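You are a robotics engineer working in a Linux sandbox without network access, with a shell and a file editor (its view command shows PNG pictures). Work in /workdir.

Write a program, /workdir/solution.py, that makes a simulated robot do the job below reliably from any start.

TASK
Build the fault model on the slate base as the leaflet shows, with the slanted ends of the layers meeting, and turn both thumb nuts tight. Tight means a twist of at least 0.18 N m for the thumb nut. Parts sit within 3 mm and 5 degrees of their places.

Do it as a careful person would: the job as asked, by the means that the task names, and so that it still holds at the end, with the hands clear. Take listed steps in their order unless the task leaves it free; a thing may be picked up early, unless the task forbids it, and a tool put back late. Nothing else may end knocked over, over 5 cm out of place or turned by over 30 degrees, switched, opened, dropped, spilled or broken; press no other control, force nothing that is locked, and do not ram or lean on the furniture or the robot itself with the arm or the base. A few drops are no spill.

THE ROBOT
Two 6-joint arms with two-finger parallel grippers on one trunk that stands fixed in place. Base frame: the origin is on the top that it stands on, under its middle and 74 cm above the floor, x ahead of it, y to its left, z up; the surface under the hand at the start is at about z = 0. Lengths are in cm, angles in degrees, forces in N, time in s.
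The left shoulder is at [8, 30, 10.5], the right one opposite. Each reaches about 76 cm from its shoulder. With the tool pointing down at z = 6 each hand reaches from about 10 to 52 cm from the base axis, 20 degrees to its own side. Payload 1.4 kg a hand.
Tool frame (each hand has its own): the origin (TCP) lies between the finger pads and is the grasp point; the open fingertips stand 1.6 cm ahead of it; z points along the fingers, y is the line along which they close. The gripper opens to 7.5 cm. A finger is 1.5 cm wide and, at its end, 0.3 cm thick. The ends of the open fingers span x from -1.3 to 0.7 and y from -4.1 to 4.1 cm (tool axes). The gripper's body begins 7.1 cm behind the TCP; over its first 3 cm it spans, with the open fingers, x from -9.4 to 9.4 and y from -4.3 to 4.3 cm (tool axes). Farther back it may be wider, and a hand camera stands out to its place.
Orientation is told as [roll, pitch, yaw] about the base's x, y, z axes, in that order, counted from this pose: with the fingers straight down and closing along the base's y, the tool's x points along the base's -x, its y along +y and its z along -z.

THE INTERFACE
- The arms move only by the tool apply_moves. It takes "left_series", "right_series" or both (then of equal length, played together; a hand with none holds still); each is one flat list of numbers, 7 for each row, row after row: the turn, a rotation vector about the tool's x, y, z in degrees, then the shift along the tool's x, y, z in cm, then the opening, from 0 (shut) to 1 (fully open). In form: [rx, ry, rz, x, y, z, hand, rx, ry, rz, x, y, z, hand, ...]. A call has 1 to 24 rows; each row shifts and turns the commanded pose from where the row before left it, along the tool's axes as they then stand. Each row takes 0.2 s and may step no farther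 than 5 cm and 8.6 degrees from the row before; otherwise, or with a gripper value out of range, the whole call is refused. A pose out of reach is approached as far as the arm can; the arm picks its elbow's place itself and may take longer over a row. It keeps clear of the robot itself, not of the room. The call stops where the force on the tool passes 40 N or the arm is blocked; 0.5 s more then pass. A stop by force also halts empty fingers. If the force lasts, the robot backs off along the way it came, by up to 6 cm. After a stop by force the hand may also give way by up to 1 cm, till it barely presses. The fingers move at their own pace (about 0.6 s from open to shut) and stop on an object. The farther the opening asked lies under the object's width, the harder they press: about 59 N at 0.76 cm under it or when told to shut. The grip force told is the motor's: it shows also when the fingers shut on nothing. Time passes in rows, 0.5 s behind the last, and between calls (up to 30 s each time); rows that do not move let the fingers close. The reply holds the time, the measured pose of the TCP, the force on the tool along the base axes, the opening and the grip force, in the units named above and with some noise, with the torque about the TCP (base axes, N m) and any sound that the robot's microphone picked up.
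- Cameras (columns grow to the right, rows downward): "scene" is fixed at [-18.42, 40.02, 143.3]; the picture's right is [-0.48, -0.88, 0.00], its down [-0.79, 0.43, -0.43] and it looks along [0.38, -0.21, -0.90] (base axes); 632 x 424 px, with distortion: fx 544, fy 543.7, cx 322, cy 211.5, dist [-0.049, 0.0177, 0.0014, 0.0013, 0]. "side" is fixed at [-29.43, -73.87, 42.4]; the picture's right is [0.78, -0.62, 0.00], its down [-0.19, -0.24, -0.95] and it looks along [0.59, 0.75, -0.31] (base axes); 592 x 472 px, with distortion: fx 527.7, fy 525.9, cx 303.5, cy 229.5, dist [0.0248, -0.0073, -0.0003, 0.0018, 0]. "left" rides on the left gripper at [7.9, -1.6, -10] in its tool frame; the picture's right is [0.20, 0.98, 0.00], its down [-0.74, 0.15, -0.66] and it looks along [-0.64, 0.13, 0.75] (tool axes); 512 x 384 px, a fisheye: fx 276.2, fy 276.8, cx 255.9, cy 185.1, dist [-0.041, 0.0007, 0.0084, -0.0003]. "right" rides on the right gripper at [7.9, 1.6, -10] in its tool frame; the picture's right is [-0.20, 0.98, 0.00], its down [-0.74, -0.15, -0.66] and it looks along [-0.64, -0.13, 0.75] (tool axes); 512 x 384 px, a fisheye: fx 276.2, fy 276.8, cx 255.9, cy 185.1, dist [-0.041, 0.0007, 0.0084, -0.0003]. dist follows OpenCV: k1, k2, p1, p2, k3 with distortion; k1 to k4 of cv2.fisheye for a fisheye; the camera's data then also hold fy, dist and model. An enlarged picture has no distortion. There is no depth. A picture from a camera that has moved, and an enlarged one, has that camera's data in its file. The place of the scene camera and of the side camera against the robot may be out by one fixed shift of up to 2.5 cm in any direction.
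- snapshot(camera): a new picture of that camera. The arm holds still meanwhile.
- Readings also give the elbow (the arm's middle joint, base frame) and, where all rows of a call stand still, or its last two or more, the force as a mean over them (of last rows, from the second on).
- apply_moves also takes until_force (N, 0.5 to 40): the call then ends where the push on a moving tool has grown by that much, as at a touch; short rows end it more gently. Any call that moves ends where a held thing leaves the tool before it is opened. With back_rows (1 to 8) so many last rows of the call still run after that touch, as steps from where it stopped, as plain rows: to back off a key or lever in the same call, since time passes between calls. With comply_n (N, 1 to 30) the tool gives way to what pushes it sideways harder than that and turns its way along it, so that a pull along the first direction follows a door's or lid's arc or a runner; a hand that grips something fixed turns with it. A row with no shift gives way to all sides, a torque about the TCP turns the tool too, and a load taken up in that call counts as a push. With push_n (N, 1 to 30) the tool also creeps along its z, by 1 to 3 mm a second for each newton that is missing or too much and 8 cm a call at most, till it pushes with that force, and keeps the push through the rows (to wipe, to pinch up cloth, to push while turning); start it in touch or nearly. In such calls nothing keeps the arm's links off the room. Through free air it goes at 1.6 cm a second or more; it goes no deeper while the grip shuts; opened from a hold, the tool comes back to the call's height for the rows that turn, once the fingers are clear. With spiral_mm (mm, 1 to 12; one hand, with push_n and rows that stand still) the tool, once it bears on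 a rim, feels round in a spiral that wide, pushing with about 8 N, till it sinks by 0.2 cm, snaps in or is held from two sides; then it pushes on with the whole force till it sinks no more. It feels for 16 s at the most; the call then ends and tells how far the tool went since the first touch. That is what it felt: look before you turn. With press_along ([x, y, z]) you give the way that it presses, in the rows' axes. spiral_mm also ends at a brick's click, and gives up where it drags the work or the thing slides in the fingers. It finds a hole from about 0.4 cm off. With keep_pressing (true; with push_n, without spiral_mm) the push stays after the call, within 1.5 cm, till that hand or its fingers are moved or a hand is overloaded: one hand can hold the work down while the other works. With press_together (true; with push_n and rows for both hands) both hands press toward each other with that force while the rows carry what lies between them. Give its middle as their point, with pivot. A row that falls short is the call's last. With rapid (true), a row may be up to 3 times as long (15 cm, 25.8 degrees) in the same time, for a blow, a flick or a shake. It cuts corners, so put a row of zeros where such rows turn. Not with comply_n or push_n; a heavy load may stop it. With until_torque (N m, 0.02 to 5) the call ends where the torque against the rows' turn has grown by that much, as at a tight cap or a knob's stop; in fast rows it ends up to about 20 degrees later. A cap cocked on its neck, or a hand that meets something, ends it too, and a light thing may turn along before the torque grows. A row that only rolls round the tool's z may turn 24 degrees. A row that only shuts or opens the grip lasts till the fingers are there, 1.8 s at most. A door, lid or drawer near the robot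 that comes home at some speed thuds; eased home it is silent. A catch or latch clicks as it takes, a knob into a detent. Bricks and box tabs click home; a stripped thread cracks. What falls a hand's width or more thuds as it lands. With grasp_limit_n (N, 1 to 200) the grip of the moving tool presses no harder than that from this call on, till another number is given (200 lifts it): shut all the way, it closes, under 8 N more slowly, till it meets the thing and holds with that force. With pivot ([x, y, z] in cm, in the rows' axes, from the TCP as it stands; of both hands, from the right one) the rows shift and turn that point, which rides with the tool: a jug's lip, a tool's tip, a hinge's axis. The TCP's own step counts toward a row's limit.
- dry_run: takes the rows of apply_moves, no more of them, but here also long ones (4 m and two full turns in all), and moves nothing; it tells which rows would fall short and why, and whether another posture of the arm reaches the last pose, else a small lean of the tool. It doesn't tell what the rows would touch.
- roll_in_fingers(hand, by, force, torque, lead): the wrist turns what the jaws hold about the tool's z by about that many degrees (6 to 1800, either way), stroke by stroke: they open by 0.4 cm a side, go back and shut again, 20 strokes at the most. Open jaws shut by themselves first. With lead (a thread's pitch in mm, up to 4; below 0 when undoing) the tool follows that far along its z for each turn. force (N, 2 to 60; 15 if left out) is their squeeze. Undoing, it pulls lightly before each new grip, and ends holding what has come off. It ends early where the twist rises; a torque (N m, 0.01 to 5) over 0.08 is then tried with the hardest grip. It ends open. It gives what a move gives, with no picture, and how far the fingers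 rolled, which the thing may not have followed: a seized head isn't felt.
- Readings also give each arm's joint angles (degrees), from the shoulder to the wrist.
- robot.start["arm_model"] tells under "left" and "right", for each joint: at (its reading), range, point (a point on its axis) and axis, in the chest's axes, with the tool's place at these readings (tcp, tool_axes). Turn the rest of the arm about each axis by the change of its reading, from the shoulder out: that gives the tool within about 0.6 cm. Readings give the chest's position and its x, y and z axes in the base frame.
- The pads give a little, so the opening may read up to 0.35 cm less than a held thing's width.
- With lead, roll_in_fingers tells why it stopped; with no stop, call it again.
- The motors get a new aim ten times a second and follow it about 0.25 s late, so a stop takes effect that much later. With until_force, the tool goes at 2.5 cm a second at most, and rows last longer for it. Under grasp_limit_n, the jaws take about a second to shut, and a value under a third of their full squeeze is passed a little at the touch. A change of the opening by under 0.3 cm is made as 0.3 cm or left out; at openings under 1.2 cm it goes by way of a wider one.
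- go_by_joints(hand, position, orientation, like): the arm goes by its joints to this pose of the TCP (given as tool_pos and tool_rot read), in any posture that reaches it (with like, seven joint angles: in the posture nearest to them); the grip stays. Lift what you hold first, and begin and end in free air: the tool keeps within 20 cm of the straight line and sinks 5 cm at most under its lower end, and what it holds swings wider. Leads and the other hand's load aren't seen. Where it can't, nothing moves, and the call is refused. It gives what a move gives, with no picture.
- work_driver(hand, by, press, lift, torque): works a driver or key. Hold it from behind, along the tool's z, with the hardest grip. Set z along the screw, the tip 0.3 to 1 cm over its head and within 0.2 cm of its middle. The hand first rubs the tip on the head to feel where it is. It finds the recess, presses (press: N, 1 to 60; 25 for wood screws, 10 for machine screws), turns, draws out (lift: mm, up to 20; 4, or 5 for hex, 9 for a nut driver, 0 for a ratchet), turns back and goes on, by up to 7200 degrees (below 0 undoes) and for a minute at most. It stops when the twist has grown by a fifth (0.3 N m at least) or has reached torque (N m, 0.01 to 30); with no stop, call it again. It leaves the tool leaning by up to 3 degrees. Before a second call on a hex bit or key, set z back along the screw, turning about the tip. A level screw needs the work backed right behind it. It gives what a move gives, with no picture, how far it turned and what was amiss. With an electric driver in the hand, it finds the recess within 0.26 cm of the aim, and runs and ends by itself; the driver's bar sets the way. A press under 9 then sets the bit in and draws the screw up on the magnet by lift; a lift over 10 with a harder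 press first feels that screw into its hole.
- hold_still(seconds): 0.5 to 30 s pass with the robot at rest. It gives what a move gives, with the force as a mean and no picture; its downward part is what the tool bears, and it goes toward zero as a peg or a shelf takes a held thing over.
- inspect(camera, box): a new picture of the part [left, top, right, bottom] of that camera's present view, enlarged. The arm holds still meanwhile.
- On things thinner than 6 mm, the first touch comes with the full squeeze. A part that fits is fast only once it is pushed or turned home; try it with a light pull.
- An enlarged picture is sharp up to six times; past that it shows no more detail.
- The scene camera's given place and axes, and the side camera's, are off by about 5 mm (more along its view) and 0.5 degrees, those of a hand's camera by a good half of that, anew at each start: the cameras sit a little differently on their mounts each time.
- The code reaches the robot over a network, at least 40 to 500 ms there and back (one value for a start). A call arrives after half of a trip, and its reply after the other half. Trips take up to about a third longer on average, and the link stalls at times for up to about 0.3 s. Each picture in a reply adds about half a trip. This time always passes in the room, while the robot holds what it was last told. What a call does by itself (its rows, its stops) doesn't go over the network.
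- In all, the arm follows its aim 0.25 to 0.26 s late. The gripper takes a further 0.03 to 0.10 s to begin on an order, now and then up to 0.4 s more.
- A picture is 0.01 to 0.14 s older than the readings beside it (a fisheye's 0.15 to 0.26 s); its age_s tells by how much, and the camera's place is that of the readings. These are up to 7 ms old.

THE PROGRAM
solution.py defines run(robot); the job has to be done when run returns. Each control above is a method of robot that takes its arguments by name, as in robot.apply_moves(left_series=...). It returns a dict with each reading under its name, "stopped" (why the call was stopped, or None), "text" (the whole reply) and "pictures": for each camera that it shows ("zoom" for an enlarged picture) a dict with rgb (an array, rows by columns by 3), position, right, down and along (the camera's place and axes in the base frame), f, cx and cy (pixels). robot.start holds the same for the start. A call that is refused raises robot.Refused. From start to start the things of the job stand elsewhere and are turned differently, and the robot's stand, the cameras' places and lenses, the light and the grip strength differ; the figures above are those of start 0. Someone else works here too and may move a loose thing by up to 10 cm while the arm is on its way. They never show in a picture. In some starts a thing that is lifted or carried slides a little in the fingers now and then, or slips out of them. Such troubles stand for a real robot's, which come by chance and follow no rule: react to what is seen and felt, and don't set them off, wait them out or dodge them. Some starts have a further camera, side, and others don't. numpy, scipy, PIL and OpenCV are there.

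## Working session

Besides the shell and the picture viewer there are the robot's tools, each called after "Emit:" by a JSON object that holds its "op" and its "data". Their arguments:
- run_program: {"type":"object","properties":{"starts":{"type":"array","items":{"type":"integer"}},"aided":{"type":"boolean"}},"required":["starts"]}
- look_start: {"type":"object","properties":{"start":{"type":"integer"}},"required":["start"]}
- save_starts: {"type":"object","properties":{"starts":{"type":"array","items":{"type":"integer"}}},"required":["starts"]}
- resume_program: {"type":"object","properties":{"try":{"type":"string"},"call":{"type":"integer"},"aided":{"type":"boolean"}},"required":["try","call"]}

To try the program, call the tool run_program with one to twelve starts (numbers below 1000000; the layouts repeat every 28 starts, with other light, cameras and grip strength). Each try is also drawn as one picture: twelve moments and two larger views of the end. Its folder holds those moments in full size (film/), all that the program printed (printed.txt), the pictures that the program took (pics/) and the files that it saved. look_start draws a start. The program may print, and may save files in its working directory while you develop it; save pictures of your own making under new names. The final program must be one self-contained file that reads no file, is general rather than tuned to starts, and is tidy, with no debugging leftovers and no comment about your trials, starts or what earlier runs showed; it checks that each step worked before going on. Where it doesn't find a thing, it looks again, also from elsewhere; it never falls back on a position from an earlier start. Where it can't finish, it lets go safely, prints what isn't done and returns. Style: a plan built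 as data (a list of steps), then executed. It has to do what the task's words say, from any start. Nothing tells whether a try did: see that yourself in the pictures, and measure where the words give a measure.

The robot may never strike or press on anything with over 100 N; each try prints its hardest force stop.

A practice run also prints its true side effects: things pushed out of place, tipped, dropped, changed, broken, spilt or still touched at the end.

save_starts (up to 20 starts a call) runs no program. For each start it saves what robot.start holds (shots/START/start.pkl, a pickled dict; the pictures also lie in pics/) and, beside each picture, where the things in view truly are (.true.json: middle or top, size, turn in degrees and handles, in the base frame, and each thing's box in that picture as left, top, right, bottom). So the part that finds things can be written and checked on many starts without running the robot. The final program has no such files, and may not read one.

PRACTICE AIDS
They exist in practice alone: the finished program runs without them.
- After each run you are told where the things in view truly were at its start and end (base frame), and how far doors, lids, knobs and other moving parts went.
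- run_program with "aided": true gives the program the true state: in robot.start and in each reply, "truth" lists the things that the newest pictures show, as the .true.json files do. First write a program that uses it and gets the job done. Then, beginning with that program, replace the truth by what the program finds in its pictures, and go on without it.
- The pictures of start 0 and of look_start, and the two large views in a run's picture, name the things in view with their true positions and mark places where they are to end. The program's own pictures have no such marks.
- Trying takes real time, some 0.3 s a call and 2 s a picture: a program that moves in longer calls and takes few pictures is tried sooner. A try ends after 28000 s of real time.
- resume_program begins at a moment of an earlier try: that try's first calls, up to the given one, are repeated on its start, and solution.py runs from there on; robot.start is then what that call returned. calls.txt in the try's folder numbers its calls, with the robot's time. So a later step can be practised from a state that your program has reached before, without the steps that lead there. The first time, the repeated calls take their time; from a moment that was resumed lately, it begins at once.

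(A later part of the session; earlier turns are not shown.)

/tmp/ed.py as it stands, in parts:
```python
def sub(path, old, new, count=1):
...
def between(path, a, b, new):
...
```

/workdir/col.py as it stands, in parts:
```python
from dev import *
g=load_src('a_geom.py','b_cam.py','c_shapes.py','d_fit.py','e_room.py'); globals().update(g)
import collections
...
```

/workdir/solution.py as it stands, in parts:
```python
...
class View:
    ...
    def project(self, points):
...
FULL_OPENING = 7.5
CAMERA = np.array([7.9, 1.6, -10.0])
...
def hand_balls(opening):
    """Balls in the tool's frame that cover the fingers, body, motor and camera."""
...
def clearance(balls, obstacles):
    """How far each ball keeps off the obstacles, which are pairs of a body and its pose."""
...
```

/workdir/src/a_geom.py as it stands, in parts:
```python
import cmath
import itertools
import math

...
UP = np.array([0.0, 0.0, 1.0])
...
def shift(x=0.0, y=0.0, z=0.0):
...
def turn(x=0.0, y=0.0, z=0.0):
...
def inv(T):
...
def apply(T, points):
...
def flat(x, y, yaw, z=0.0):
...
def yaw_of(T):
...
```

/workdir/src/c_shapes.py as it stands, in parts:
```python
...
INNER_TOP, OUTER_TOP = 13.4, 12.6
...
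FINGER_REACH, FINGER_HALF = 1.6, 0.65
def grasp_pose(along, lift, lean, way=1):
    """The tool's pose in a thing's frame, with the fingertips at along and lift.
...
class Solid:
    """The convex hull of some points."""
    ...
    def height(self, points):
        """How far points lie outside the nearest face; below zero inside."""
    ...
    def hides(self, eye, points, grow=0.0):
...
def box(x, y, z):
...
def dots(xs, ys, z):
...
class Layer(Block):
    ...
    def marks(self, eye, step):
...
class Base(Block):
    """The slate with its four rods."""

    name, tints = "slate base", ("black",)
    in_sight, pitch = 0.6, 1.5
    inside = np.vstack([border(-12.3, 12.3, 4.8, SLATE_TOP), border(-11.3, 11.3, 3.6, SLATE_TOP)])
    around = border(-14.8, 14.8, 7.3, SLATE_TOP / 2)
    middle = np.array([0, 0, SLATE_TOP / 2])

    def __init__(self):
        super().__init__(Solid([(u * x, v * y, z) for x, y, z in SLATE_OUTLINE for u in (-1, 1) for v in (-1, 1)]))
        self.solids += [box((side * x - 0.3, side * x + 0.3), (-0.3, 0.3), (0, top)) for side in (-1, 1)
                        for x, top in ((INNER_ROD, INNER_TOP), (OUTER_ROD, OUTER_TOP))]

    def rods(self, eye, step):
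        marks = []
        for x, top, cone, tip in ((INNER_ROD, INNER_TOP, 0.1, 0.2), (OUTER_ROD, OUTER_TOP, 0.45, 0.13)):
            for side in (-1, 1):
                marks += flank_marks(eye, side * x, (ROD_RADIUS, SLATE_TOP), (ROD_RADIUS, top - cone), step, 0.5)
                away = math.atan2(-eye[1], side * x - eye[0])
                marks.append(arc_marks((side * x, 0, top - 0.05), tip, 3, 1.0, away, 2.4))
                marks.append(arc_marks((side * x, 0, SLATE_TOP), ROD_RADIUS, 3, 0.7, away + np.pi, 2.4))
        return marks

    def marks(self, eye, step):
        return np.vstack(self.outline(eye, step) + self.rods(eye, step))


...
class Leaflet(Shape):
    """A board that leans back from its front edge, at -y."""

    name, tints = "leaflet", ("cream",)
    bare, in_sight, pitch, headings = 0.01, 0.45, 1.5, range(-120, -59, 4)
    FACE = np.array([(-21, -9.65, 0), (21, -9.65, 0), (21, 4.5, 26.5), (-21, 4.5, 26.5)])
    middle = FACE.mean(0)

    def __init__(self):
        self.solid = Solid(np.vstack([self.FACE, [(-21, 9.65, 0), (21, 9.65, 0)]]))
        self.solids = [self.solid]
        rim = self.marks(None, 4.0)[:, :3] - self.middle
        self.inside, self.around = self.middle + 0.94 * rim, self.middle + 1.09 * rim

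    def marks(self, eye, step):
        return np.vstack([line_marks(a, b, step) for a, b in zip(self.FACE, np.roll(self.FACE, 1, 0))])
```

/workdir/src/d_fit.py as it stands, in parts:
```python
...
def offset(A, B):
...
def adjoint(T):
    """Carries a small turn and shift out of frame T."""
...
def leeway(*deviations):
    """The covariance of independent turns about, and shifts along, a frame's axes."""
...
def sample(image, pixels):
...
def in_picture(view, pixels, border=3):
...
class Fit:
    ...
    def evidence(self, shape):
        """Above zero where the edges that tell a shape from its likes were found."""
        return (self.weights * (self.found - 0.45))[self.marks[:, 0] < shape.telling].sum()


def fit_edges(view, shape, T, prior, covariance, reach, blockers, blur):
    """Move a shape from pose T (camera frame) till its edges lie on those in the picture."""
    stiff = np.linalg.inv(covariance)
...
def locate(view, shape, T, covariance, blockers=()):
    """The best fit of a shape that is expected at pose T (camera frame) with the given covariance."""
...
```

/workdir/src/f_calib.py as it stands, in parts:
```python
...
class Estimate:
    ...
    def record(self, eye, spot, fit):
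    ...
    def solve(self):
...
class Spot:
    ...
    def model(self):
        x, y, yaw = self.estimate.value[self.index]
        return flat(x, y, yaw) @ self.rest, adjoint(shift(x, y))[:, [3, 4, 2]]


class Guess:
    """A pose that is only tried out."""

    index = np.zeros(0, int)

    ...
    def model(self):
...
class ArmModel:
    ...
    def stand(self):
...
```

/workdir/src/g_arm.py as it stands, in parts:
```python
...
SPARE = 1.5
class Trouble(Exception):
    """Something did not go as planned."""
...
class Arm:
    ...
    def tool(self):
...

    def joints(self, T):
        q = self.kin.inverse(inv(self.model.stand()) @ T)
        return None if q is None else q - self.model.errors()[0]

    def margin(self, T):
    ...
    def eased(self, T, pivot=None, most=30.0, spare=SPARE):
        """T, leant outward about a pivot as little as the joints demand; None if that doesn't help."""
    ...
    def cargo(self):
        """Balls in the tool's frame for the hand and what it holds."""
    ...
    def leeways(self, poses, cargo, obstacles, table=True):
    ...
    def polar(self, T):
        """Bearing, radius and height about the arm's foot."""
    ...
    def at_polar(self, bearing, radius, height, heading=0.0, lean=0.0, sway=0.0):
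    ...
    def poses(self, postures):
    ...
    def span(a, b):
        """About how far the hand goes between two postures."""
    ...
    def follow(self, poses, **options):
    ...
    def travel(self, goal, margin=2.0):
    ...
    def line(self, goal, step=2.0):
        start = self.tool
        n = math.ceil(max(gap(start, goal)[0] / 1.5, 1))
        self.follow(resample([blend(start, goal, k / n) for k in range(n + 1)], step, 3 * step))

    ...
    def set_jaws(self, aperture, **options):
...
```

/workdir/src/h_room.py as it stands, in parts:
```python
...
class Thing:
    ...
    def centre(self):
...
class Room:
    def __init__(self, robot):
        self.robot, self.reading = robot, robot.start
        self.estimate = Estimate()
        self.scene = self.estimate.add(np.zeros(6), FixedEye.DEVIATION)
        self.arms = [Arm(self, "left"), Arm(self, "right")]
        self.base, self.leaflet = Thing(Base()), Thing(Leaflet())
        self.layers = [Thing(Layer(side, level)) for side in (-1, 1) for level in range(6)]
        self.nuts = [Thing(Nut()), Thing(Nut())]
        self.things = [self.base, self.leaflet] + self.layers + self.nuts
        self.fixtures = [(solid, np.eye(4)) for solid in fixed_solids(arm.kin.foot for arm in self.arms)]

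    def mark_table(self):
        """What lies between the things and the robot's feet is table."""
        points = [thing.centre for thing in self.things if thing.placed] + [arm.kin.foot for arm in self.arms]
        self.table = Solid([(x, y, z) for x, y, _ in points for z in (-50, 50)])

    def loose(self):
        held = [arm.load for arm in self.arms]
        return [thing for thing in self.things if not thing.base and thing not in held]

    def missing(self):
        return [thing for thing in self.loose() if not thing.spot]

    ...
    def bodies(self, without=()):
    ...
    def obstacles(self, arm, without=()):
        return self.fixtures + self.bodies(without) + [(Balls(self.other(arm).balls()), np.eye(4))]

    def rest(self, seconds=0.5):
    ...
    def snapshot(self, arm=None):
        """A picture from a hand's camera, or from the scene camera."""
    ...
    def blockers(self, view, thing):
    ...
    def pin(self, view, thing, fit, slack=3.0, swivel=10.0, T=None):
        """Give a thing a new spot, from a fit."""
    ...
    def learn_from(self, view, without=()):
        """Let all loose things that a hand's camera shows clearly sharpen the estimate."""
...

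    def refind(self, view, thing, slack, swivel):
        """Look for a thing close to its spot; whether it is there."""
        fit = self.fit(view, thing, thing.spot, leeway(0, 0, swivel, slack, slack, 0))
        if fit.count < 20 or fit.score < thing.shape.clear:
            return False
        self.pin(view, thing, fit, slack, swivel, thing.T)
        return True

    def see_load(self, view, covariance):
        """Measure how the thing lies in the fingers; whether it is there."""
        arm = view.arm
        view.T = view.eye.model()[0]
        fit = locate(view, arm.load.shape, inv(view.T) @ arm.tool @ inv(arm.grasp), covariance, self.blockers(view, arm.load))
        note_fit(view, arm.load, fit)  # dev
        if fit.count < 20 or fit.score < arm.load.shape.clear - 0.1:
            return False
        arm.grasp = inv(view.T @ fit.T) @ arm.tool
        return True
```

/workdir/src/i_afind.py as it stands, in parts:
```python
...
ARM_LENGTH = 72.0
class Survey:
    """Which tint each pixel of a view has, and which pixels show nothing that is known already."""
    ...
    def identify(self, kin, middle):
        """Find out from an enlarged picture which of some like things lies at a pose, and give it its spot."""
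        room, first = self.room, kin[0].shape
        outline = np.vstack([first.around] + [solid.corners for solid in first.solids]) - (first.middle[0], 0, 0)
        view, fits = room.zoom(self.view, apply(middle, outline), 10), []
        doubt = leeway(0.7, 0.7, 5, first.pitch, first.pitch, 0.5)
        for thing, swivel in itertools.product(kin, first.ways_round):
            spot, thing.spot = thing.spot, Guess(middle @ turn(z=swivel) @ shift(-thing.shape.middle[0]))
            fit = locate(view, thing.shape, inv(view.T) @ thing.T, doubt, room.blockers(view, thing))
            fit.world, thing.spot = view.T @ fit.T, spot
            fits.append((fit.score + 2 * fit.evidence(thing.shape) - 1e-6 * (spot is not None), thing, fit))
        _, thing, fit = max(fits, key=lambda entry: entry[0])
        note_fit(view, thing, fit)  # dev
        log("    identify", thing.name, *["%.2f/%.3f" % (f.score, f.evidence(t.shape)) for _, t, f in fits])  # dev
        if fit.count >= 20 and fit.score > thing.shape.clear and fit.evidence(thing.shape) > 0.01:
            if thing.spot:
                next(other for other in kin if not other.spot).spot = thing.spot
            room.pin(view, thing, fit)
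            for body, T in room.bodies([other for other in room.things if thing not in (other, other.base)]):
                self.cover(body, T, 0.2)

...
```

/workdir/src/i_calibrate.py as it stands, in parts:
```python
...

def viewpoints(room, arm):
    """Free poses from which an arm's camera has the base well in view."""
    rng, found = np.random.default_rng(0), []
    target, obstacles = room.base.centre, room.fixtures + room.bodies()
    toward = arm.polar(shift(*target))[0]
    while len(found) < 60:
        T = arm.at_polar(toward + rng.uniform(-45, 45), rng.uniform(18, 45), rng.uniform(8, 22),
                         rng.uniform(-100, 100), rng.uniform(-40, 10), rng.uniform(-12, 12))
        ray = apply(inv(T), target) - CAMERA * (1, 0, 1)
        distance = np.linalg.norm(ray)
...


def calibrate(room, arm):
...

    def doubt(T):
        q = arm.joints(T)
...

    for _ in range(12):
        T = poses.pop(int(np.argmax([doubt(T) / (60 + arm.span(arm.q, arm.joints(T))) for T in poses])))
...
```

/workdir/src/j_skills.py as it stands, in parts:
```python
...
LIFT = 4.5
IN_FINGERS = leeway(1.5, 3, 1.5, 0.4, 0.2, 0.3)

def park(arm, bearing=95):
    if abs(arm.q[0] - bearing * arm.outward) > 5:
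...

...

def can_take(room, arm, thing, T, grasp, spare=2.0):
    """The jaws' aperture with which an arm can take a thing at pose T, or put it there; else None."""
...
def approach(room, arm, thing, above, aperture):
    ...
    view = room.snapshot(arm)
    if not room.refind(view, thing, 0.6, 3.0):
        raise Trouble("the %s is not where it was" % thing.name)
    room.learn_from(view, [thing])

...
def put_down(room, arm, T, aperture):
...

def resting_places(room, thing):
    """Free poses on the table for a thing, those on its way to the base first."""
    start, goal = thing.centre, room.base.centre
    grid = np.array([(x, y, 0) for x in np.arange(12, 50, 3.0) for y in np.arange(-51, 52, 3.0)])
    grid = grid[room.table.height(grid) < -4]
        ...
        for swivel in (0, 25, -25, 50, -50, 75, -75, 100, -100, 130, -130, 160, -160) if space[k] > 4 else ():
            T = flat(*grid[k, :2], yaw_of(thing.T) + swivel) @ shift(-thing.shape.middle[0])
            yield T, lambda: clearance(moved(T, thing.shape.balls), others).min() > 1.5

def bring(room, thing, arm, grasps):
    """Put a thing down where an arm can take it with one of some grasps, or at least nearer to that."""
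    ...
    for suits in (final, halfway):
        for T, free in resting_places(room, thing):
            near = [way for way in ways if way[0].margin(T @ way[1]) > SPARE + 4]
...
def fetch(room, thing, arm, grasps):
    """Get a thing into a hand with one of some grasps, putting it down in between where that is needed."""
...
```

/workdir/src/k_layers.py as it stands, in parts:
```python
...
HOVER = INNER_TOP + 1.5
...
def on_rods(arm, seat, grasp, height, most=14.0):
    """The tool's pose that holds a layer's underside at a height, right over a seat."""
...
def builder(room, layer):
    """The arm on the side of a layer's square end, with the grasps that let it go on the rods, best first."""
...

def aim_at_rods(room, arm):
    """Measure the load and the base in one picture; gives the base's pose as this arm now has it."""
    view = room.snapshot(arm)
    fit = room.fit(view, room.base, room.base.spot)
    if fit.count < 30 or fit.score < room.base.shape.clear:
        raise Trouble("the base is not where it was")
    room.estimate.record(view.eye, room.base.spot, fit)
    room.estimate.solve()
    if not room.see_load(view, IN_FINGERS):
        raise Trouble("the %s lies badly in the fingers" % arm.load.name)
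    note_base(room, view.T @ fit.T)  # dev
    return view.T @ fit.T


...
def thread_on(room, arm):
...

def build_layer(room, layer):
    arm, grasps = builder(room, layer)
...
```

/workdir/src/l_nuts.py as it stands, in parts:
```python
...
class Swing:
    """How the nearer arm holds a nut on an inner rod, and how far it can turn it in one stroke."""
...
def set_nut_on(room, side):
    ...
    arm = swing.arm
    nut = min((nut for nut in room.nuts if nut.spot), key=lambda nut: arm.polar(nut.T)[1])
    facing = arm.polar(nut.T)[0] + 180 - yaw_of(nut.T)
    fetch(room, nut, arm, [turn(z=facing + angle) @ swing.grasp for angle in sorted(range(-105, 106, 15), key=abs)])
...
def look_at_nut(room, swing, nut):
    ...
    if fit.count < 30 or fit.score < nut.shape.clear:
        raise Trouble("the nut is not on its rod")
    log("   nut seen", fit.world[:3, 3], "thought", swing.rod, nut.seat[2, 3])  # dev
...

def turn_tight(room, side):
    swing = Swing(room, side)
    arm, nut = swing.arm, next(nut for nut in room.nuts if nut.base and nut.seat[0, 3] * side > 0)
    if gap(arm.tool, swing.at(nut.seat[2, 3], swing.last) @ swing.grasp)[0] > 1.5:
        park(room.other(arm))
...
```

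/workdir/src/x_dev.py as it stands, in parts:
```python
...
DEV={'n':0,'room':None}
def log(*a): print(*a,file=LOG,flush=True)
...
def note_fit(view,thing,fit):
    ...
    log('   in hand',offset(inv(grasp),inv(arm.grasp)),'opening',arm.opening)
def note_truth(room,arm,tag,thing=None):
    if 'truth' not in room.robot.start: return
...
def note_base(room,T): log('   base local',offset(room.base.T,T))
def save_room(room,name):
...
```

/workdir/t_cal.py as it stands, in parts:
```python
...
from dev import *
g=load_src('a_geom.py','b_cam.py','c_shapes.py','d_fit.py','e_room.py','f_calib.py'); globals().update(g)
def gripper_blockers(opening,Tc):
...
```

View /workdir/pics/f.jpg

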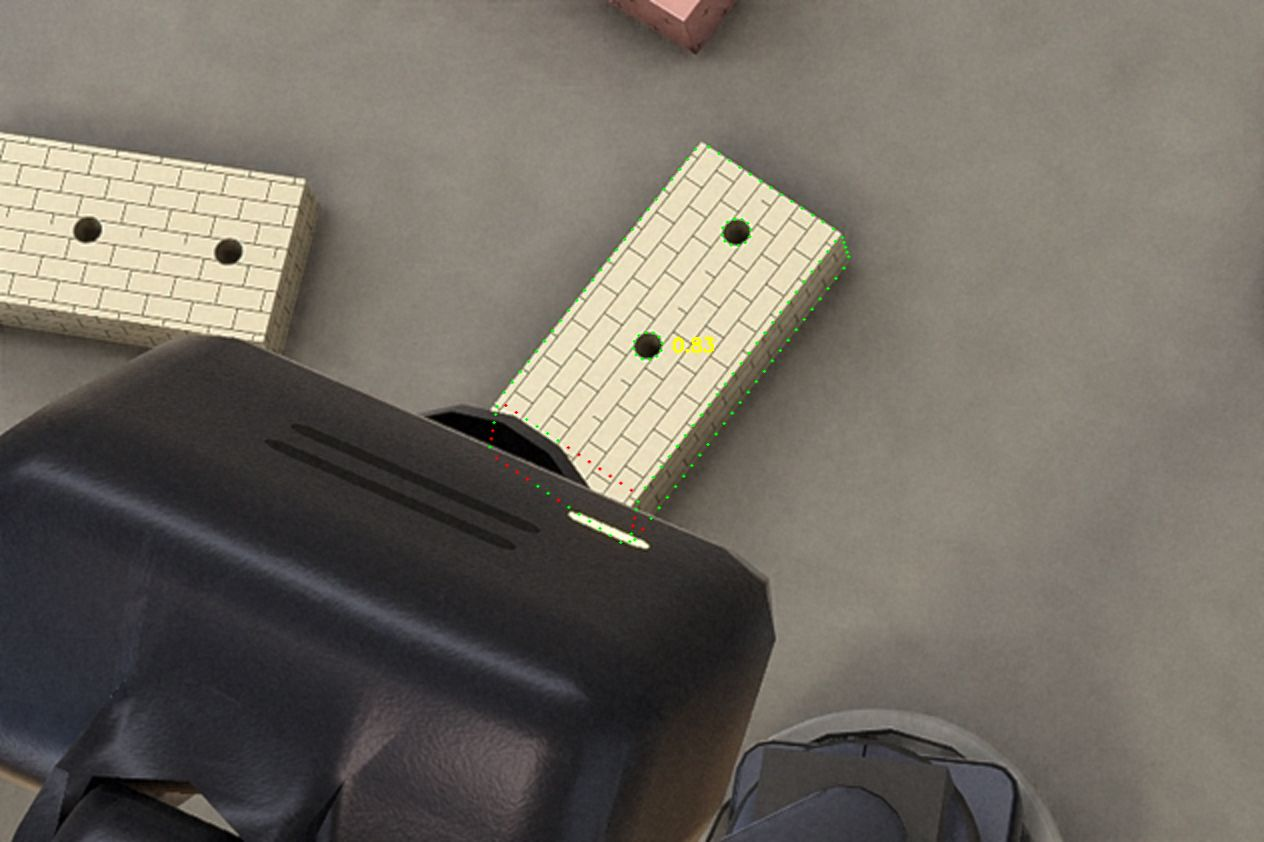

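```bash
cd /workdir && python3 - <<'E'
import sys; sys.path.insert(0,'/tmp')
from ed import *
sub('i_afind.py','fit.evidence(thing.shape) > 0.01','fit.evidence(thing.shape) > 0.03')
sub('i_afind.py','''            fits.append((fit.score + 2 * fit.evidence(thing.shape) - 1e-6 * (spot is not None), thing, fit))''',
'''            fits.append((fit.merit(thing.shape) - 1e-6 * (spot is not None), thing, fit))''')
sub('d_fit.py','''[self.marks[:, 0] < shape.telling].sum()
''','''[self.marks[:, 0] < shape.telling].sum()

    def merit(self, shape):
        return self.score + 2 * self.evidence(shape)
''')
s=open('/workdir/src/i_afind.py').read()
s+='''
    def explains(self, points):
        """Whether the view shows bare table at each of some points."""
        pixels = self.view.project(points)[None]
        return ((sample(cv2.blur(self.like["top"], (5, 5)), pixels) > 0.7) & in_picture(self.view, pixels))[0]


def park(arm):
    """Swing an arm out to its own side."""
    if abs(arm.q[0] - 95 * arm.outward) > 5 or arm.tool[2, 3] < 12:
        arm.travel(arm.at_polar(95 * arm.outward, 24, 14, 0, -8))


def lookouts(room, arm, suits=lambda T: True):
    """Some free poses over the table to look from."""
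    rng, found, obstacles = np.random.default_rng(0), [], room.fixed() + room.bodies()
    for _ in range(20000):
        T = arm.at_polar(*rng.uniform((-110, 16, 8, -110, -40, -12), (110, 45, 24, 110, 10, 12)))
        if (suits(T) and room.table.height(T[:3, 3]) < 10 and arm.margin(T) > 7
                and arm.leeways([T], hand_balls(FULL_OPENING), obstacles)[0] > 5):
            found.append(T)
            if len(found) == 80:
                break
    return found


def well_seen(T, points):
    """Which points on the table the camera of a hand at pose T sees steeply, and not behind the fingers."""
    rays = apply(inv(T), points) - CAMERA * (1, 0, 1)
    distance = np.linalg.norm(rays, axis=1)
    rays /= distance[:, None]
    return ((distance < 50) & (rays @ (-0.64, 0, 0.77) > 0.8) & (rays @ (-0.75, 0, 0.66) < 0.93)
            & (rays @ T[2, :3] < -0.6))


def search(room, wanted):
    """Look for all that is missing, from above and then from the hands, till the wanted things are found."""
    cells = dots(np.arange(3, ARM_LENGTH, 3.0), np.arange(-90, 91, 3.0), 0)
    unseen = np.ones(len(cells))

    def look(arm=None):
        survey = Survey(room, room.snapshot(arm))
        survey.run()
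        room.mark_table()
        unseen[survey.explains(cells)] *= 0.2
        unseen[clearance(np.c_[cells, np.zeros(len(cells))], room.bodies()) < 2] = 0
        log("   missing", [thing.name for thing in room.missing()])  # dev
        return not set(wanted) & set(room.missing())

    for arm in room.arms:
        park(arm)
    if look():
        return True
    views = [(arm, T, well_seen(T, cells)) for arm in room.arms for T in lookouts(room, arm)]
    for _ in range(min(14, len(views))):
        worth = unseen / (1 + np.maximum(room.table.height(cells), 0) / 6) ** 2
        arm, T, seen = views.pop(int(np.argmax([worth @ seen for _, _, seen in views])))
        park(room.other(arm))
        arm.aperture = arm.aperture if arm.load else FULL_OPENING
        if arm.leeways([T], arm.cargo(), room.obstacles(arm))[0] > 3:
            arm.travel(T, 3.0)
            if look(arm) or look():
                return True
        unseen[seen] *= 0.1
    return False


def find(room, *things):
    """Make sure that the places of some things are known."""
    if set(things) & set(room.missing()) and not search(room, things):
        raise Trouble("not found: " + ", ".join(thing.name for thing in things if not thing.placed))
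'''
open('/workdir/src/i_afind.py','w').write(s)

# room
between('h_room.py','    def mark_table(self):','    def loose(self):','''    def mark_table(self):
        """What lies between the things and the robot's feet is table."""
        points = [thing.centre for thing in self.things if thing.placed] + [arm.kin.foot for arm in self.arms]
        self.table = Solid([(x, y, z) for x, y, _ in points + [(25, 0, 0)] for z in (-50, 50)])

    def fixed(self):
        """The robot's fixed parts, and the space where a tall thing that isn't found yet may stand."""
        unknown = [thing.shape.haunt for thing in (self.base, self.leaflet) if not thing.placed]
        return self.fixtures + [(solid, np.eye(4)) for solid in unknown]

''')
sub('h_room.py','return self.fixtures + self.bodies(without) + [(Balls','return self.fixed() + self.bodies(without) + [(Balls')
sub('h_room.py','''for arm in self.arms)]

    def mark''','''for arm in self.arms)]
        self.mark_table()

    def mark''')
between('h_room.py','    def refind(','    def see_load','''    def refind(self, view, thing):
        """Measure a loose thing's place anew; if it isn't close to its spot, it counts as missing."""
        fit = self.fit(view, thing, thing.spot, leeway(0, 0, 3.0, 0.6, 0.6, 0))
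        if fit.count < 20 or fit.score < thing.shape.clear:
            thing.spot = None
            raise Trouble("the %s is not where it was" % thing.name)
        self.pin(view, thing, fit, 0.6, 3.0, thing.T)
        for twin in self.loose():
            if twin.kind == thing.kind and twin.name != thing.name:
                other = locate(view, twin.shape, fit.T, leeway(*[0.3] * 3, *[0.1] * 3), self.blockers(view, thing))
                log("      twin %.2f %.2f" % (fit.merit(thing.shape), other.merit(twin.shape)))  # dev
                if other.merit(twin.shape) > fit.merit(thing.shape) + 0.08:
                    thing.spot, twin.spot = twin.spot, thing.spot
                    raise Trouble("what seemed the %s is the %s" % (thing.name, twin.name))

''')
sub('c_shapes.py','''    in_sight, pitch = 0.6, 1.5
''','''    in_sight, pitch = 0.6, 1.5
    haunt = box((22, 90), (-36, 36), (0, INNER_TOP + 0.2))
''')
sub('c_shapes.py','''range(-120, -59, 4)
''','''range(-120, -59, 4)
    haunt = box((58, 90), (-55, 55), (0, 27))
''')
sub('f_calib.py','''        return flat(x, y, yaw) @ self.rest, adjoint(shift(x, y))[:, [3, 4, 2]]
''','''        return flat(x, y, yaw) @ self.rest, adjoint(shift(x, y))[:, [3, 4, 2]]

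    def turned_round(self):
        spot = copy.copy(self)
        spot.rest = self.rest @ turn(z=180)
        return spot
''')
sub('a_geom.py','import cmath\n','import cmath\nimport copy\n')
between('i_calibrate.py','def viewpoints','    def doubt','''def label_contrast(room, view, T):
    """How much brighter than its ends the middle of the base's nearer long face is; with the sign of that face."""
    side = np.sign(apply(inv(T), np.zeros(3))[1])
    levels = []
    for xs in (np.linspace(-4.5, 4.5, 12), (-12, -10.5, -9, -7.5, 7.5, 9, 10.5, 12)):
        points = apply(T, dots(xs, [side * 5.95], 0.0)[:, None] + np.outer((0.8, 1.1, 1.4), UP)).reshape(-1, 3)
        keep = in_picture(view, view.pixels(points))
        for solid, at, grow in room.blockers(view, room.base):
            keep &= ~solid.hides(inv(at)[:3, 3], apply(inv(at), points), grow + 0.2)
        if keep.sum() < 9:
            return None
        levels.append(np.percentile(sample(view.levels, view.pixels(points[keep])[None]).mean(2), 60))
    return side, math.log((levels[0] + 10) / (levels[1] + 10))


def read_label(room):
    """Turn the base's frame so that the label is at -y."""
    votes = [-side * np.clip(contrast - 0.3, -0.3, 0.3) for side, contrast in room.label_looks]
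    log("   label", [(int(s), round(c, 2)) for s, c in room.label_looks])  # dev
    if abs(sum(votes)) < 0.3:
        raise Trouble("the base's label can't be made out")
    if sum(votes) < 0:
        room.base.spot = room.base.spot.turned_round()
    room.base.shape.headings = yaw_of(room.base.T) + np.arange(-80, 81, 10)


def calibrate(room, arm):
    """Look at the base from the poses where the arm's model is least sure."""
    find(room, room.base, room.leaflet)
    park(room.other(arm))
    target = room.base.centre

    def faces_base(T):
        ray = apply(inv(T), target) - CAMERA * (1, 0, 1)
        return ray @ (-0.35, 0, 0.94) > 0.9 * np.linalg.norm(ray) and np.linalg.norm(ray) < 42

''')
between('i_calibrate.py','    for _ in range(12):',None,'''    poses, seen = lookouts(room, arm, faces_base), 0
    for _ in range(min(12, len(poses))):
        T = poses.pop(int(np.argmax([doubt(T) / (60 + arm.span(arm.q, arm.joints(T))) for T in poses])))
        arm.travel(T, 4.0 if seen < 2 else 2.5)
        view = room.snapshot(arm)
        fit = room.fit(view, room.base, room.base.spot)
        if fit.count >= 60 and fit.score > room.base.shape.clear:
            room.estimate.record(view.eye, room.base.spot, fit)
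            room.estimate.solve()
            room.learn_from(view, [room.base])
            room.label_looks += filter(None, [label_contrast(room, view, fit.T)])
            seen += 1
        if seen == 7:
            return
    room.base.spot = None
    raise Trouble("the %s hand's camera doesn't find the base" % arm.side)
''')
sub('h_room.py','''        self.mark_table()
''','''        self.label_looks = []
        self.mark_table()
''')
between('j_skills.py','def park(','def can_take','')
between('j_skills.py','    if not room.refind(view','    room.learn_from(view, [thing])','    room.refind(view, thing)\n')
sub('j_skills.py','''def resting_places(room, thing):
    """Free poses on the table for a thing, those on its way to the base first."""
    start, goal = thing.centre, room.base.centre
''','''def resting_places(room, thing, now):
    """Poses on the table for a thing, those on its way to the base first, each with a test whether it is free."""
    start, goal = apply(now, thing.shape.middle), room.base.centre
''')
sub('j_skills.py','yaw_of(thing.T) + swivel) @','yaw_of(now) + swivel) @')
sub('j_skills.py','in resting_places(room, thing):','in resting_places(room, thing, thing.T):')
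sub('j_skills.py','''def bring(''','''def set_down(room, arm):
    """Put whatever a hand holds on a free place on the table."""
    for T, free in resting_places(room, arm.load, arm.tool @ inv(arm.grasp)):
        aperture = arm.margin(T @ arm.grasp) > SPARE + 4 and free() and can_take(room, arm, arm.load, T, arm.grasp, 4.0)
        if aperture:
            return put_down(room, arm, T, aperture)
    raise Trouble("there is no place to put the %s down" % arm.load.name)


def bring(''')
sub('g_arm.py','''    def joints(self, T):
''','''    def joints(self, T):
        if T is None:
            return None
''')
sub('g_arm.py','''        start = self.tool
        n =''','''        if goal is None:
            raise Trouble("the %s arm can't reach a pose" % self.side)
        start = self.tool
        n =''')
# layers
sub('k_layers.py','''        raise Trouble("the base is not where it was")
    room.estimate.record(view.eye, room.base.spot, fit)
    room.estimate.solve()
    if not room.see_load(view, IN_FINGERS):
        raise Trouble("the %s lies badly in the fingers" % arm.load.name)
    note_base(room, view.T @ fit.T)  # dev
    return view.T @ fit.T
''','''        room.base.spot = None
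        raise Trouble("the base is not where it was")
    room.estimate.record(view.eye, room.base.spot, fit)
    room.estimate.solve()
    view.T = view.eye.model()[0]
    note_base(room, view.T @ fit.T)  # dev
    return view.T @ fit.T


def aim_at_rods(room, arm):
    """Measure the load and the base in one picture; gives the base's pose as this arm now has it."""
    view = room.snapshot(arm)
    base = see_base(room, view)
    if not room.see_load(view, IN_FINGERS):
        raise Trouble("the %s lies badly in the fingers" % arm.load.name)
    return base
''')
sub('k_layers.py','''def aim_at_rods(room, arm):
    """Measure the load and the base in one picture; gives the base's pose as this arm now has it."""
    view = room.snapshot(arm)
    fit =''','''def see_base(room, view):
    """The base's pose as a hand's camera has it."""
    fit =''')
between('k_layers.py','def build_layer',None,'''def check_seat(room, arm, layer):
    """Make sure that a layer lies flat on the one below it."""
    shape = layer.shape
    if np.linalg.norm(arm.tool[:3, 3] - layer.centre) > 12:
        park(room.other(arm))
        arm.aperture = FULL_OPENING
        arm.travel(on_rods(arm, layer.T, grasp_pose(2.0, 0.0, 30), HOVER))
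    view = room.snapshot(arm)
    seat = see_base(room, view) @ shape.seat
    fit = locate(view, shape, inv(view.T) @ seat, leeway(2, 2, 2, 0.2, 0.2, 0.3), room.blockers(view, layer))
    note_fit(view, layer, fit)  # dev
    miss = offset(seat, view.T @ fit.T)
    log("   seat", miss, round(fit.score, 2), fit.count)  # dev
    if fit.count < 20 or fit.score < 0.5 or abs(miss[5]) > 0.6 or np.hypot(*miss[:2]) > 5:
        log("   NOT SEATED")  # dev


def build_layer(room, layer):
    find(room, room.base, layer)
    arm, grasps = builder(room, layer)
    if not layer.base:
        fetch(room, layer, arm, grasps)
        thread_on(room, arm)
    check_seat(room, arm, layer)
''')
sub('l_nuts.py','''    nut = min((nut for nut in room.nuts if nut.spot), key=lambda nut: arm.polar(nut.T)[1])
''','''    if not any(nut.spot for nut in room.nuts):
        find(room, next(nut for nut in room.nuts if not nut.base))
    nut = min((nut for nut in room.nuts if nut.spot), key=lambda nut: arm.polar(nut.T)[1])
''')
sub('l_nuts.py','''        raise Trouble("the nut is not on its rod")''','''        nut.base = None
        raise Trouble("the nut is not on its rod")''')
sub('l_nuts.py','''def turn_tight(room, side):
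    swing = Swing(room, side)
    arm, nut = swing.arm, next(nut for nut in room.nuts if nut.base and nut.seat[0, 3] * side > 0)
''','''def nut_on(room, side):
    return next((nut for nut in room.nuts if nut.base and nut.seat[0, 3] * side > 0), None)


def turn_tight(room, side):
    swing = Swing(room, side)
    arm, nut = swing.arm, nut_on(room, side)
''')
open('/workdir/src/l_nuts.py','a').write('''

def fasten(room, side):
    find(room, room.base)
    if not nut_on(room, side):
        set_nut_on(room, side)
    turn_tight(room, side)
''')
E
cat > src/m_plan.py <<'E'
# ---------------------------------------------------------------- the job

ATTEMPTS = 5


def draw_back(room, arm):
    """Open a hand that holds nothing, and lift it straight out of the work."""
    thing = arm.load
    if thing and abs(arm.opening - thing.shape.width) > 0.6:
        print("The %s has left the fingers." % thing.name)
        arm.load = None
        if thing in room.layers and room.base.placed:
            miss = offset(room.base.T @ thing.shape.seat, arm.tool @ inv(arm.grasp))
            if np.hypot(*miss[3:5]) < 1.0 and miss[5] + thing.shape.floor < INNER_TOP:
                thing.base, thing.seat = room.base, thing.shape.seat
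    if not arm.load and arm.aperture == 0:
        arm.set_jaws(min(FULL_OPENING, arm.opening + 1.5))
    at_rods = not room.base.placed or np.hypot(*(arm.tool[:2, 3] - room.base.centre[:2])) < 17
    rise = (HOVER if at_rods else LIFT) + FINGER_REACH + 0.5 - arm.tool[2, 3]
    if rise > 0.5:
        arm.trim, start = np.zeros(3), arm.tool
        pivot = (start @ inv(arm.grasp) if arm.load else start)[:3, 3]
        path = [arm.eased(shift(z=z) @ start, pivot + z * UP) for z in np.linspace(0, rise, 2 + int(rise / 1.2))[1:]]
        arm.follow([T for T in path if T is not None])


def recover(room):
    """Get both hands empty and clear of the work, and see anew where things are."""
    room.rest(1.0)
    for arm in room.arms:
        draw_back(room, arm)
    search(room, [room.base])
    for arm in room.arms:
        if arm.load:
            room.see_load(room.snapshot(arm), 9 * IN_FINGERS)
            set_down(room, arm)
            park(arm)


def look_round(room):
    for arm in room.arms:
        draw_back(room, arm)
    find(room, room.base, room.leaflet)


def find_parts(room):
    if room.missing():
        search(room, room.missing())


def stand_clear(room):
    for arm in room.arms:
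        park(arm)


def make_plan(room):
    """The steps in the leaflet's order, each as its words, what does it, and with what."""
    return ([("find the base and the leaflet", look_round, ())]
            + [("get to know the %s arm" % arm.side, calibrate, (arm,)) for arm in room.arms]
            + [("read the base's label", read_label, ()), ("find the parts", find_parts, ())]
            + [("put the %s on its rods" % layer.name, build_layer, (layer,)) for layer in room.layers]
            + [("screw the %s thumb nut tight" % name, fasten, (side,)) for name, side in (("left", -1), ("right", 1))]
            + [("take the hands clear", stand_clear, ())])


def perform(room, words, action, arguments):
    """Carry out a step, beginning anew with empty hands after any trouble; whether it worked."""
    for attempt in range(ATTEMPTS):
        log("==", words, attempt, room.reading["time_s"], "real", round(time.time() - DEV["t0"]))  # dev
        try:
            if attempt:
                recover(room)
            action(room, *arguments)
            return True
        except Exception as trouble:
            print("Trouble with the step to %s: %s" % (words, trouble))
            log("TROUBLE", room.reading["time_s"], trouble if isinstance(trouble, Trouble) else traceback.format_exc())  # dev
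            checkpoint(room)  # dev
    return False


def run(robot):
    room = Room(robot)
    plan = make_plan(room)
    for number, step in enumerate(plan):
        if not perform(room, *step):
            perform(room, "let go", recover, ())
            print("Not done: " + "; ".join(words for words, _, _ in plan[number:]) + ".")
            return
        checkpoint(room)  # dev
    print("The fault model is built and both thumb nuts are tight.")
E
cat >> src/x_dev.py <<'E'
DEV['t0']=time.time()
def checkpoint(room):
    room.rest(); DEV['cp']=DEV.get('cp',0)+1
    save_room(room,'room%02d.pkl'%DEV['cp'])
E
sed -i 's/^def note_truth(room,arm,tag,thing=None):/&\n    if tag!="released": return/' src/x_dev.py
./build.sh x_dev.py && python3 -m pyflakes solution.py 2>/dev/null | head; python3 -c "
import solution" ; head -5 runs/012_start19/calls.txt
```

```text
1 3.4 s apply_moves
2 6.8 s apply_moves
3 6.9 s snapshot
4 12.3 s apply_moves
5 13.3 s hold_still
```

Emit:
{"op": "run_program", "data": {"starts": [49,32,38,109]}}

```text
start 49: the program ran to its end; ended at 968 s after 662 calls; force stops 0; side effects: none; picture: runs/020_start49/film.png
truly, at the start (base frame, cm): slate base middle [40.3, -11.6, 6.7], turned 106.0 degrees; pink layer middle [28.5, 13.4, 1.2], turned 64.0 degrees; red layer middle [49.9, -53.0, 0.8], turned 22.0 degrees; black layer middle [49.8, 23.0, 0.7], turned 144.0 degrees; blue layer middle [22.6, -10.8, 0.8], turned -7.0 degrees; cream layer middle [16.2, 22.9, 1.0], turned 87.0 degrees; green layer middle [14.7, -44.6, 0.7], turned 162.0 degrees; red layer middle [25.2, -22.5, 0.8], turned -7.0 degrees; black layer middle [33.3, 32.8, 0.7], turned 94.0 degrees; blue layer middle [34.6, -46.8, 0.8],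 turned -79.0 degrees; cream layer middle [14.4, 8.4, 1.0], turned -28.0 degrees; yellow layer middle [45.3, -40.5, 1.2], turned 95.0 degrees; green layer middle [37.7, 16.4, 0.7], turned -84.0 degrees; thumb nut middle [21.8, -32.3, 0.7], turned 42.0 degrees; thumb nut middle [13.4, -21.3, 0.7], turned 8.0 degrees; leaflet middle [61.5, -8.6, 13.3], turned -83.0 degrees
truly, at the end (base frame, cm): slate base middle [40.3, -11.6, 6.7], turned 106.0 degrees; pink layer middle [41.4, -15.5, 3.4], turned 105.0 degrees; red layer middle [41.6, -16.0, 5.4], turned 106.0 degrees; black layer middle [41.7, -16.4, 6.9], turned 106.0 degrees; blue layer middle [41.8, -16.7, 8.3], turned 106.0 degrees; cream layer middle [41.9, -17.1, 10.1], turned 106.0 degrees; green layer middle [42.1, -17.6, 11.8], turned 106.0 degrees; red layer middle [38.7, -5.6, 3.0], turned 106.0 degrees; black layer middle [38.7, -5.9, 4.5], turned 106.0 degrees; blue layer middle [38.8, -6.4, 5.9], turned 106.0 degrees; cream layer middle [39.0, -6.7, 7.7], turned 106.0 degrees; yellow layer middle [39.1, -7.3, 9.9], turned 106.0 degrees; green layer middle [39.1, -7.6, 11.8], turned 106.0 degrees; thumb nut middle [21.8, -32.3, 0.7], turned 42.0 degrees; thumb nut middle [13.4, -21.3, 0.7], turned 8.0 degrees; plaster spine middle [23.9, 67.2, 3.0], turned -83.0 degrees
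Trouble with the step to screw the left thumb nut tight: the right arm was stopped: out of reach
Trouble with the step to screw the left thumb nut tight: the right arm was stopped: out of reach
Trouble with the step to screw the left thumb nut tight: the right arm was stopped: out of reach
Trouble with the step to screw the left thumb nut tight: the right arm was stopped: out of reach
Trouble with the step to screw the left thumb nut tight: the right arm was stopped: out of reach
Not done: screw the left thumb nut tight; screw the right thumb nut tight; take the hands clear.

start 32: the program ran to its end; ended at 708 s after 468 calls; force stops 0; side effects: none; picture: runs/020_start32/film.png
truly, at the start (base frame, cm): slate base middle [40.4, 14.2, 6.7], turned -92.0 degrees; pink layer middle [25.2, 47.0, 1.2], turned 5.0 degrees; red layer middle [32.7, -25.1, 0.8], turned 152.0 degrees; black layer middle [49.4, 61.6, 0.7], turned 162.0 degrees; blue layer middle [26.0, -2.3, 0.8], turned -145.0 degrees; cream layer middle [25.7, 70.8, 1.0], turned -56.0 degrees; green layer middle [39.6, -6.3, 0.7], turned 12.0 degrees; red layer middle [12.2, -7.3, 0.8], turned -161.0 degrees; black layer middle [10.3, 52.2, 0.7], turned 174.0 degrees; blue layer middle [47.7, -22.3, 0.8], turned -9.0 degrees; cream layer middle [24.6, 34.3, 1.0], turned -123.0 degrees; yellow layer middle [25.2, 16.9, 1.2], turned 54.0 degrees; green layer middle [42.1, 46.0, 0.7], turned -92.0 degrees; thumb nut middle [11.4, 46.1, 0.7], turned 84.0 degrees; thumb nut middle [13.4, 8.1, 0.7], turned 39.0 degrees; leaflet middle [58.9, 32.6, 13.3], turned -86.0 degrees
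truly, at the end (base frame, cm): slate base middle [40.4, 14.2, 6.7], turned -92.0 degrees; pink layer middle [40.6, 18.3, 3.4], turned -92.0 degrees; red layer middle [40.6, 18.9, 5.4], turned -93.0 degrees; black layer middle [40.6, 19.2, 6.9], turned -93.0 degrees; blue layer middle [40.6, 19.5, 8.3], turned -93.0 degrees; cream layer middle [40.6, 20.0, 10.1], turned -92.0 degrees; green layer middle [40.7, 20.4, 11.8], turned -93.0 degrees; red layer middle [40.2, 8.1, 3.0], turned -92.0 degrees; black layer middle [17.4, 23.7, 0.7], turned -161.0 degrees; blue layer middle [47.7, -22.3, 0.8], turned -9.0 degrees; cream layer middle [24.6, 34.3, 1.0], turned -123.0 degrees; yellow layer middle [25.2, 16.9, 1.2], turned 54.0 degrees; green layer middle [42.1, 46.0, 0.7], turned -92.0 degrees; thumb nut middle [11.4, 46.1, 0.7], turned 84.0 degrees; thumb nut middle [13.4, 8.1, 0.7], turned 39.0 degrees
Trouble with the step to put the left red layer on its rods: the left arm was stopped: stopped in row 4 (left hand): the held thing left the tool; the commanded pose is now the measured one
The left red layer has left the fingers.
Trouble with the step to put the left cream layer on its rods: the left arm was stopped: stopped in row 4 (left hand): the held thing left the tool; the commanded pose is now the measured one
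The left cream layer has left the fingers.
Trouble with the step to put the right black layer on its rods: the left arm was stopped: stopped in row 4 (left hand): the held thing left the tool; the commanded pose is now the measured one
The right black layer has left the fingers.
Trouble with the step to put the right black layer on its rods: the right arm was stopped: out of reach
Trouble with the step to put the right black layer on its rods: the right arm was stopped: out of reach
Trouble with the step to put the right black layer on its rods: the right arm was stopped: out of reach
Trouble with the step to put the right black layer on its rods: the right arm was stopped: out of reach
Not done: put the right black layer on its rods; put the right blue layer on its rods; put the right cream layer on its rods; put the right yellow layer on its rods; put the right green layer on its rods; screw the left thumb nut tight; screw the right thumb nut tight; take the hands clear.

start 38: the program ran to its end; ended at 1386 s after 755 calls; force stops 0; side effects: none; picture: runs/020_start38/film.png
truly, at the start (base frame, cm): slate base middle [33.2, -19.2, 6.7], turned -87.0 degrees; pink layer middle [52.8, 12.7, 1.2], turned 71.0 degrees; red layer middle [26.1, -52.3, 0.8], turned 166.0 degrees; black layer middle [50.8, 29.9, 0.7], turned 38.0 degrees; blue layer middle [42.0, -42.5, 0.8], turned -13.0 degrees; cream layer middle [33.6, 7.3, 1.0], turned 23.0 degrees; green layer middle [53.8, -51.7, 0.7], turned 4.0 degrees; red layer middle [20.0, -32.9, 0.8], turned 46.0 degrees; black layer middle [32.0, 22.1, 0.7], turned -68.0 degrees; blue layer middle [17.2, -43.8, 0.8], turned -165.0 degrees; cream layer middle [16.5, 3.3, 1.0], turned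 65.0 degrees; yellow layer middle [21.2, -13.8, 1.2], turned 89.0 degrees; green layer middle [44.4, 3.3, 0.7], turned -86.0 degrees; thumb nut middle [46.9, -32.3, 0.7], turned 85.0 degrees; thumb nut middle [48.3, -21.4, 0.7], turned 146.0 degrees; leaflet middle [64.7, -17.7, 13.3], turned -93.0 degrees
truly, at the end (base frame, cm): slate base middle [33.2, -19.1, 6.7], turned -87.0 degrees; pink layer middle [33.0, -15.0, 3.4], turned -87.0 degrees; red layer middle [32.9, -14.4, 5.4], turned -87.0 degrees; black layer middle [32.9, -14.1, 6.8], turned -87.0 degrees; blue layer middle [32.9, -13.8, 8.3], turned -87.0 degrees; cream layer middle [32.8, -13.4, 10.1], turned -86.0 degrees; green layer middle [32.8, -12.9, 11.7], turned -87.0 degrees; red layer middle [33.6, -25.3, 3.0], turned -87.0 degrees; black layer middle [33.6, -24.9, 4.4], turned -86.0 degrees; blue layer middle [33.5, -24.5, 5.9], turned -87.0 degrees; cream layer middle [33.4, -24.2, 7.7], turned -86.0 degrees; yellow layer middle [33.4, -23.5, 9.9], turned -86.0 degrees; green layer middle [33.4, -23.3, 11.7], turned -87.0 degrees; thumb nut middle [32.9, -14.0, 13.1], turned 118.0 degrees; thumb nut middle [33.5, -24.3, 13.1], turned 161.0 degrees; plaster spine middle [33.7, 61.7, 3.0], turned -88.0 degrees
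The fault model is built and both thumb nuts are tight.

start 109: the program ran to its end; ended at 227 s after 142 calls; force stops 0; side effects: none; picture: runs/020_start109/film.png
truly, at the start (base frame, cm): slate base middle [30.3, -6.8, 6.7], turned -83.0 degrees; pink layer middle [22.9, 22.7, 1.2], turned 62.0 degrees; red layer middle [34.2, -41.2, 0.8], turned 20.0 degrees; black layer middle [35.6, 25.4, 0.7], turned -61.0 degrees; blue layer middle [43.7, -55.6, 0.8], turned 53.0 degrees; cream layer middle [5.0, 12.4, 1.0], turned -168.0 degrees; green layer middle [44.5, -24.1, 0.7], turned -69.0 degrees; red layer middle [16.5, -19.7, 0.8], turned 31.0 degrees; black layer middle [52.4, 25.6, 0.7], turned 134.0 degrees; blue layer middle [53.1, -40.4, 0.8], turned -170.0 degrees; cream layer middle [22.0, 39.5, 1.0], turned -139.0 degrees; yellow layer middle [45.0, -7.8, 1.2], turned -83.0 degrees; green layer middle [14.9, -0.9, 0.7], turned 18.0 degrees; thumb nut middle [25.0, 11.9, 0.7], turned 30.0 degrees; thumb nut middle [43.5, 2.9, 0.7], turned -33.0 degrees; leaflet middle [60.1, -5.9, 13.3], turned -83.0 degrees
truly, at the end (base frame, cm): slate base middle [30.3, -6.8, 6.7], turned -83.0 degrees; pink layer middle [18.8, 20.5, 1.2], turned 36.0 degrees; red layer middle [34.2, -41.2, 0.8], turned 20.0 degrees; black layer middle [35.6, 25.4, 0.7], turned -61.0 degrees; blue layer middle [43.7, -55.6, 0.8], turned 53.0 degrees; cream layer middle [5.0, 12.4, 1.0], turned -168.0 degrees; green layer middle [44.5, -24.1, 0.7], turned -69.0 degrees; red layer middle [16.5, -19.7, 0.8], turned 31.0 degrees; black layer middle [52.4, 25.6, 0.7], turned 134.0 degrees; blue layer middle [53.1, -40.4, 0.8], turned -170.0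 degrees; cream layer middle [22.0, 39.5, 1.0], turned -139.0 degrees; yellow layer middle [45.0, -7.8, 1.2], turned -83.0 degrees; green layer middle [14.9, -0.9, 0.7], turned 18.0 degrees; thumb nut middle [25.0, 11.9, 0.7], turned 30.0 degrees; thumb nut middle [43.5, 2.9, 0.7], turned -33.0 degrees; plaster spine middle [22.3, 70.0, 3.0], turned -84.0 degrees
Trouble with the step to put the left pink layer on its rods: the left pink layer is not where it was
Trouble with the step to put the left pink layer on its rods: the left arm was stopped: out of reach
Trouble with the step to put the left pink layer on its rods: the left arm was stopped: out of reach
Trouble with the step to put the left pink layer on its rods: the left arm was stopped: out of reach
Trouble with the step to put the left pink layer on its rods: the left arm was stopped: out of reach
Not done: put the left pink layer on its rods; put the left red layer on its rods; put the left black layer on its rods; put the left blue layer on its rods; put the left cream layer on its rods; put the left green layer on its rods; put the right red layer on its rods; put the right black layer on its rods; put the right blue layer on its rods; put the right cream layer on its rods; put the right yellow layer on its rods; put the right green layer on its rods; screw the left thumb nut tight; screw the right thumb nut tight; take the hands clear.
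```

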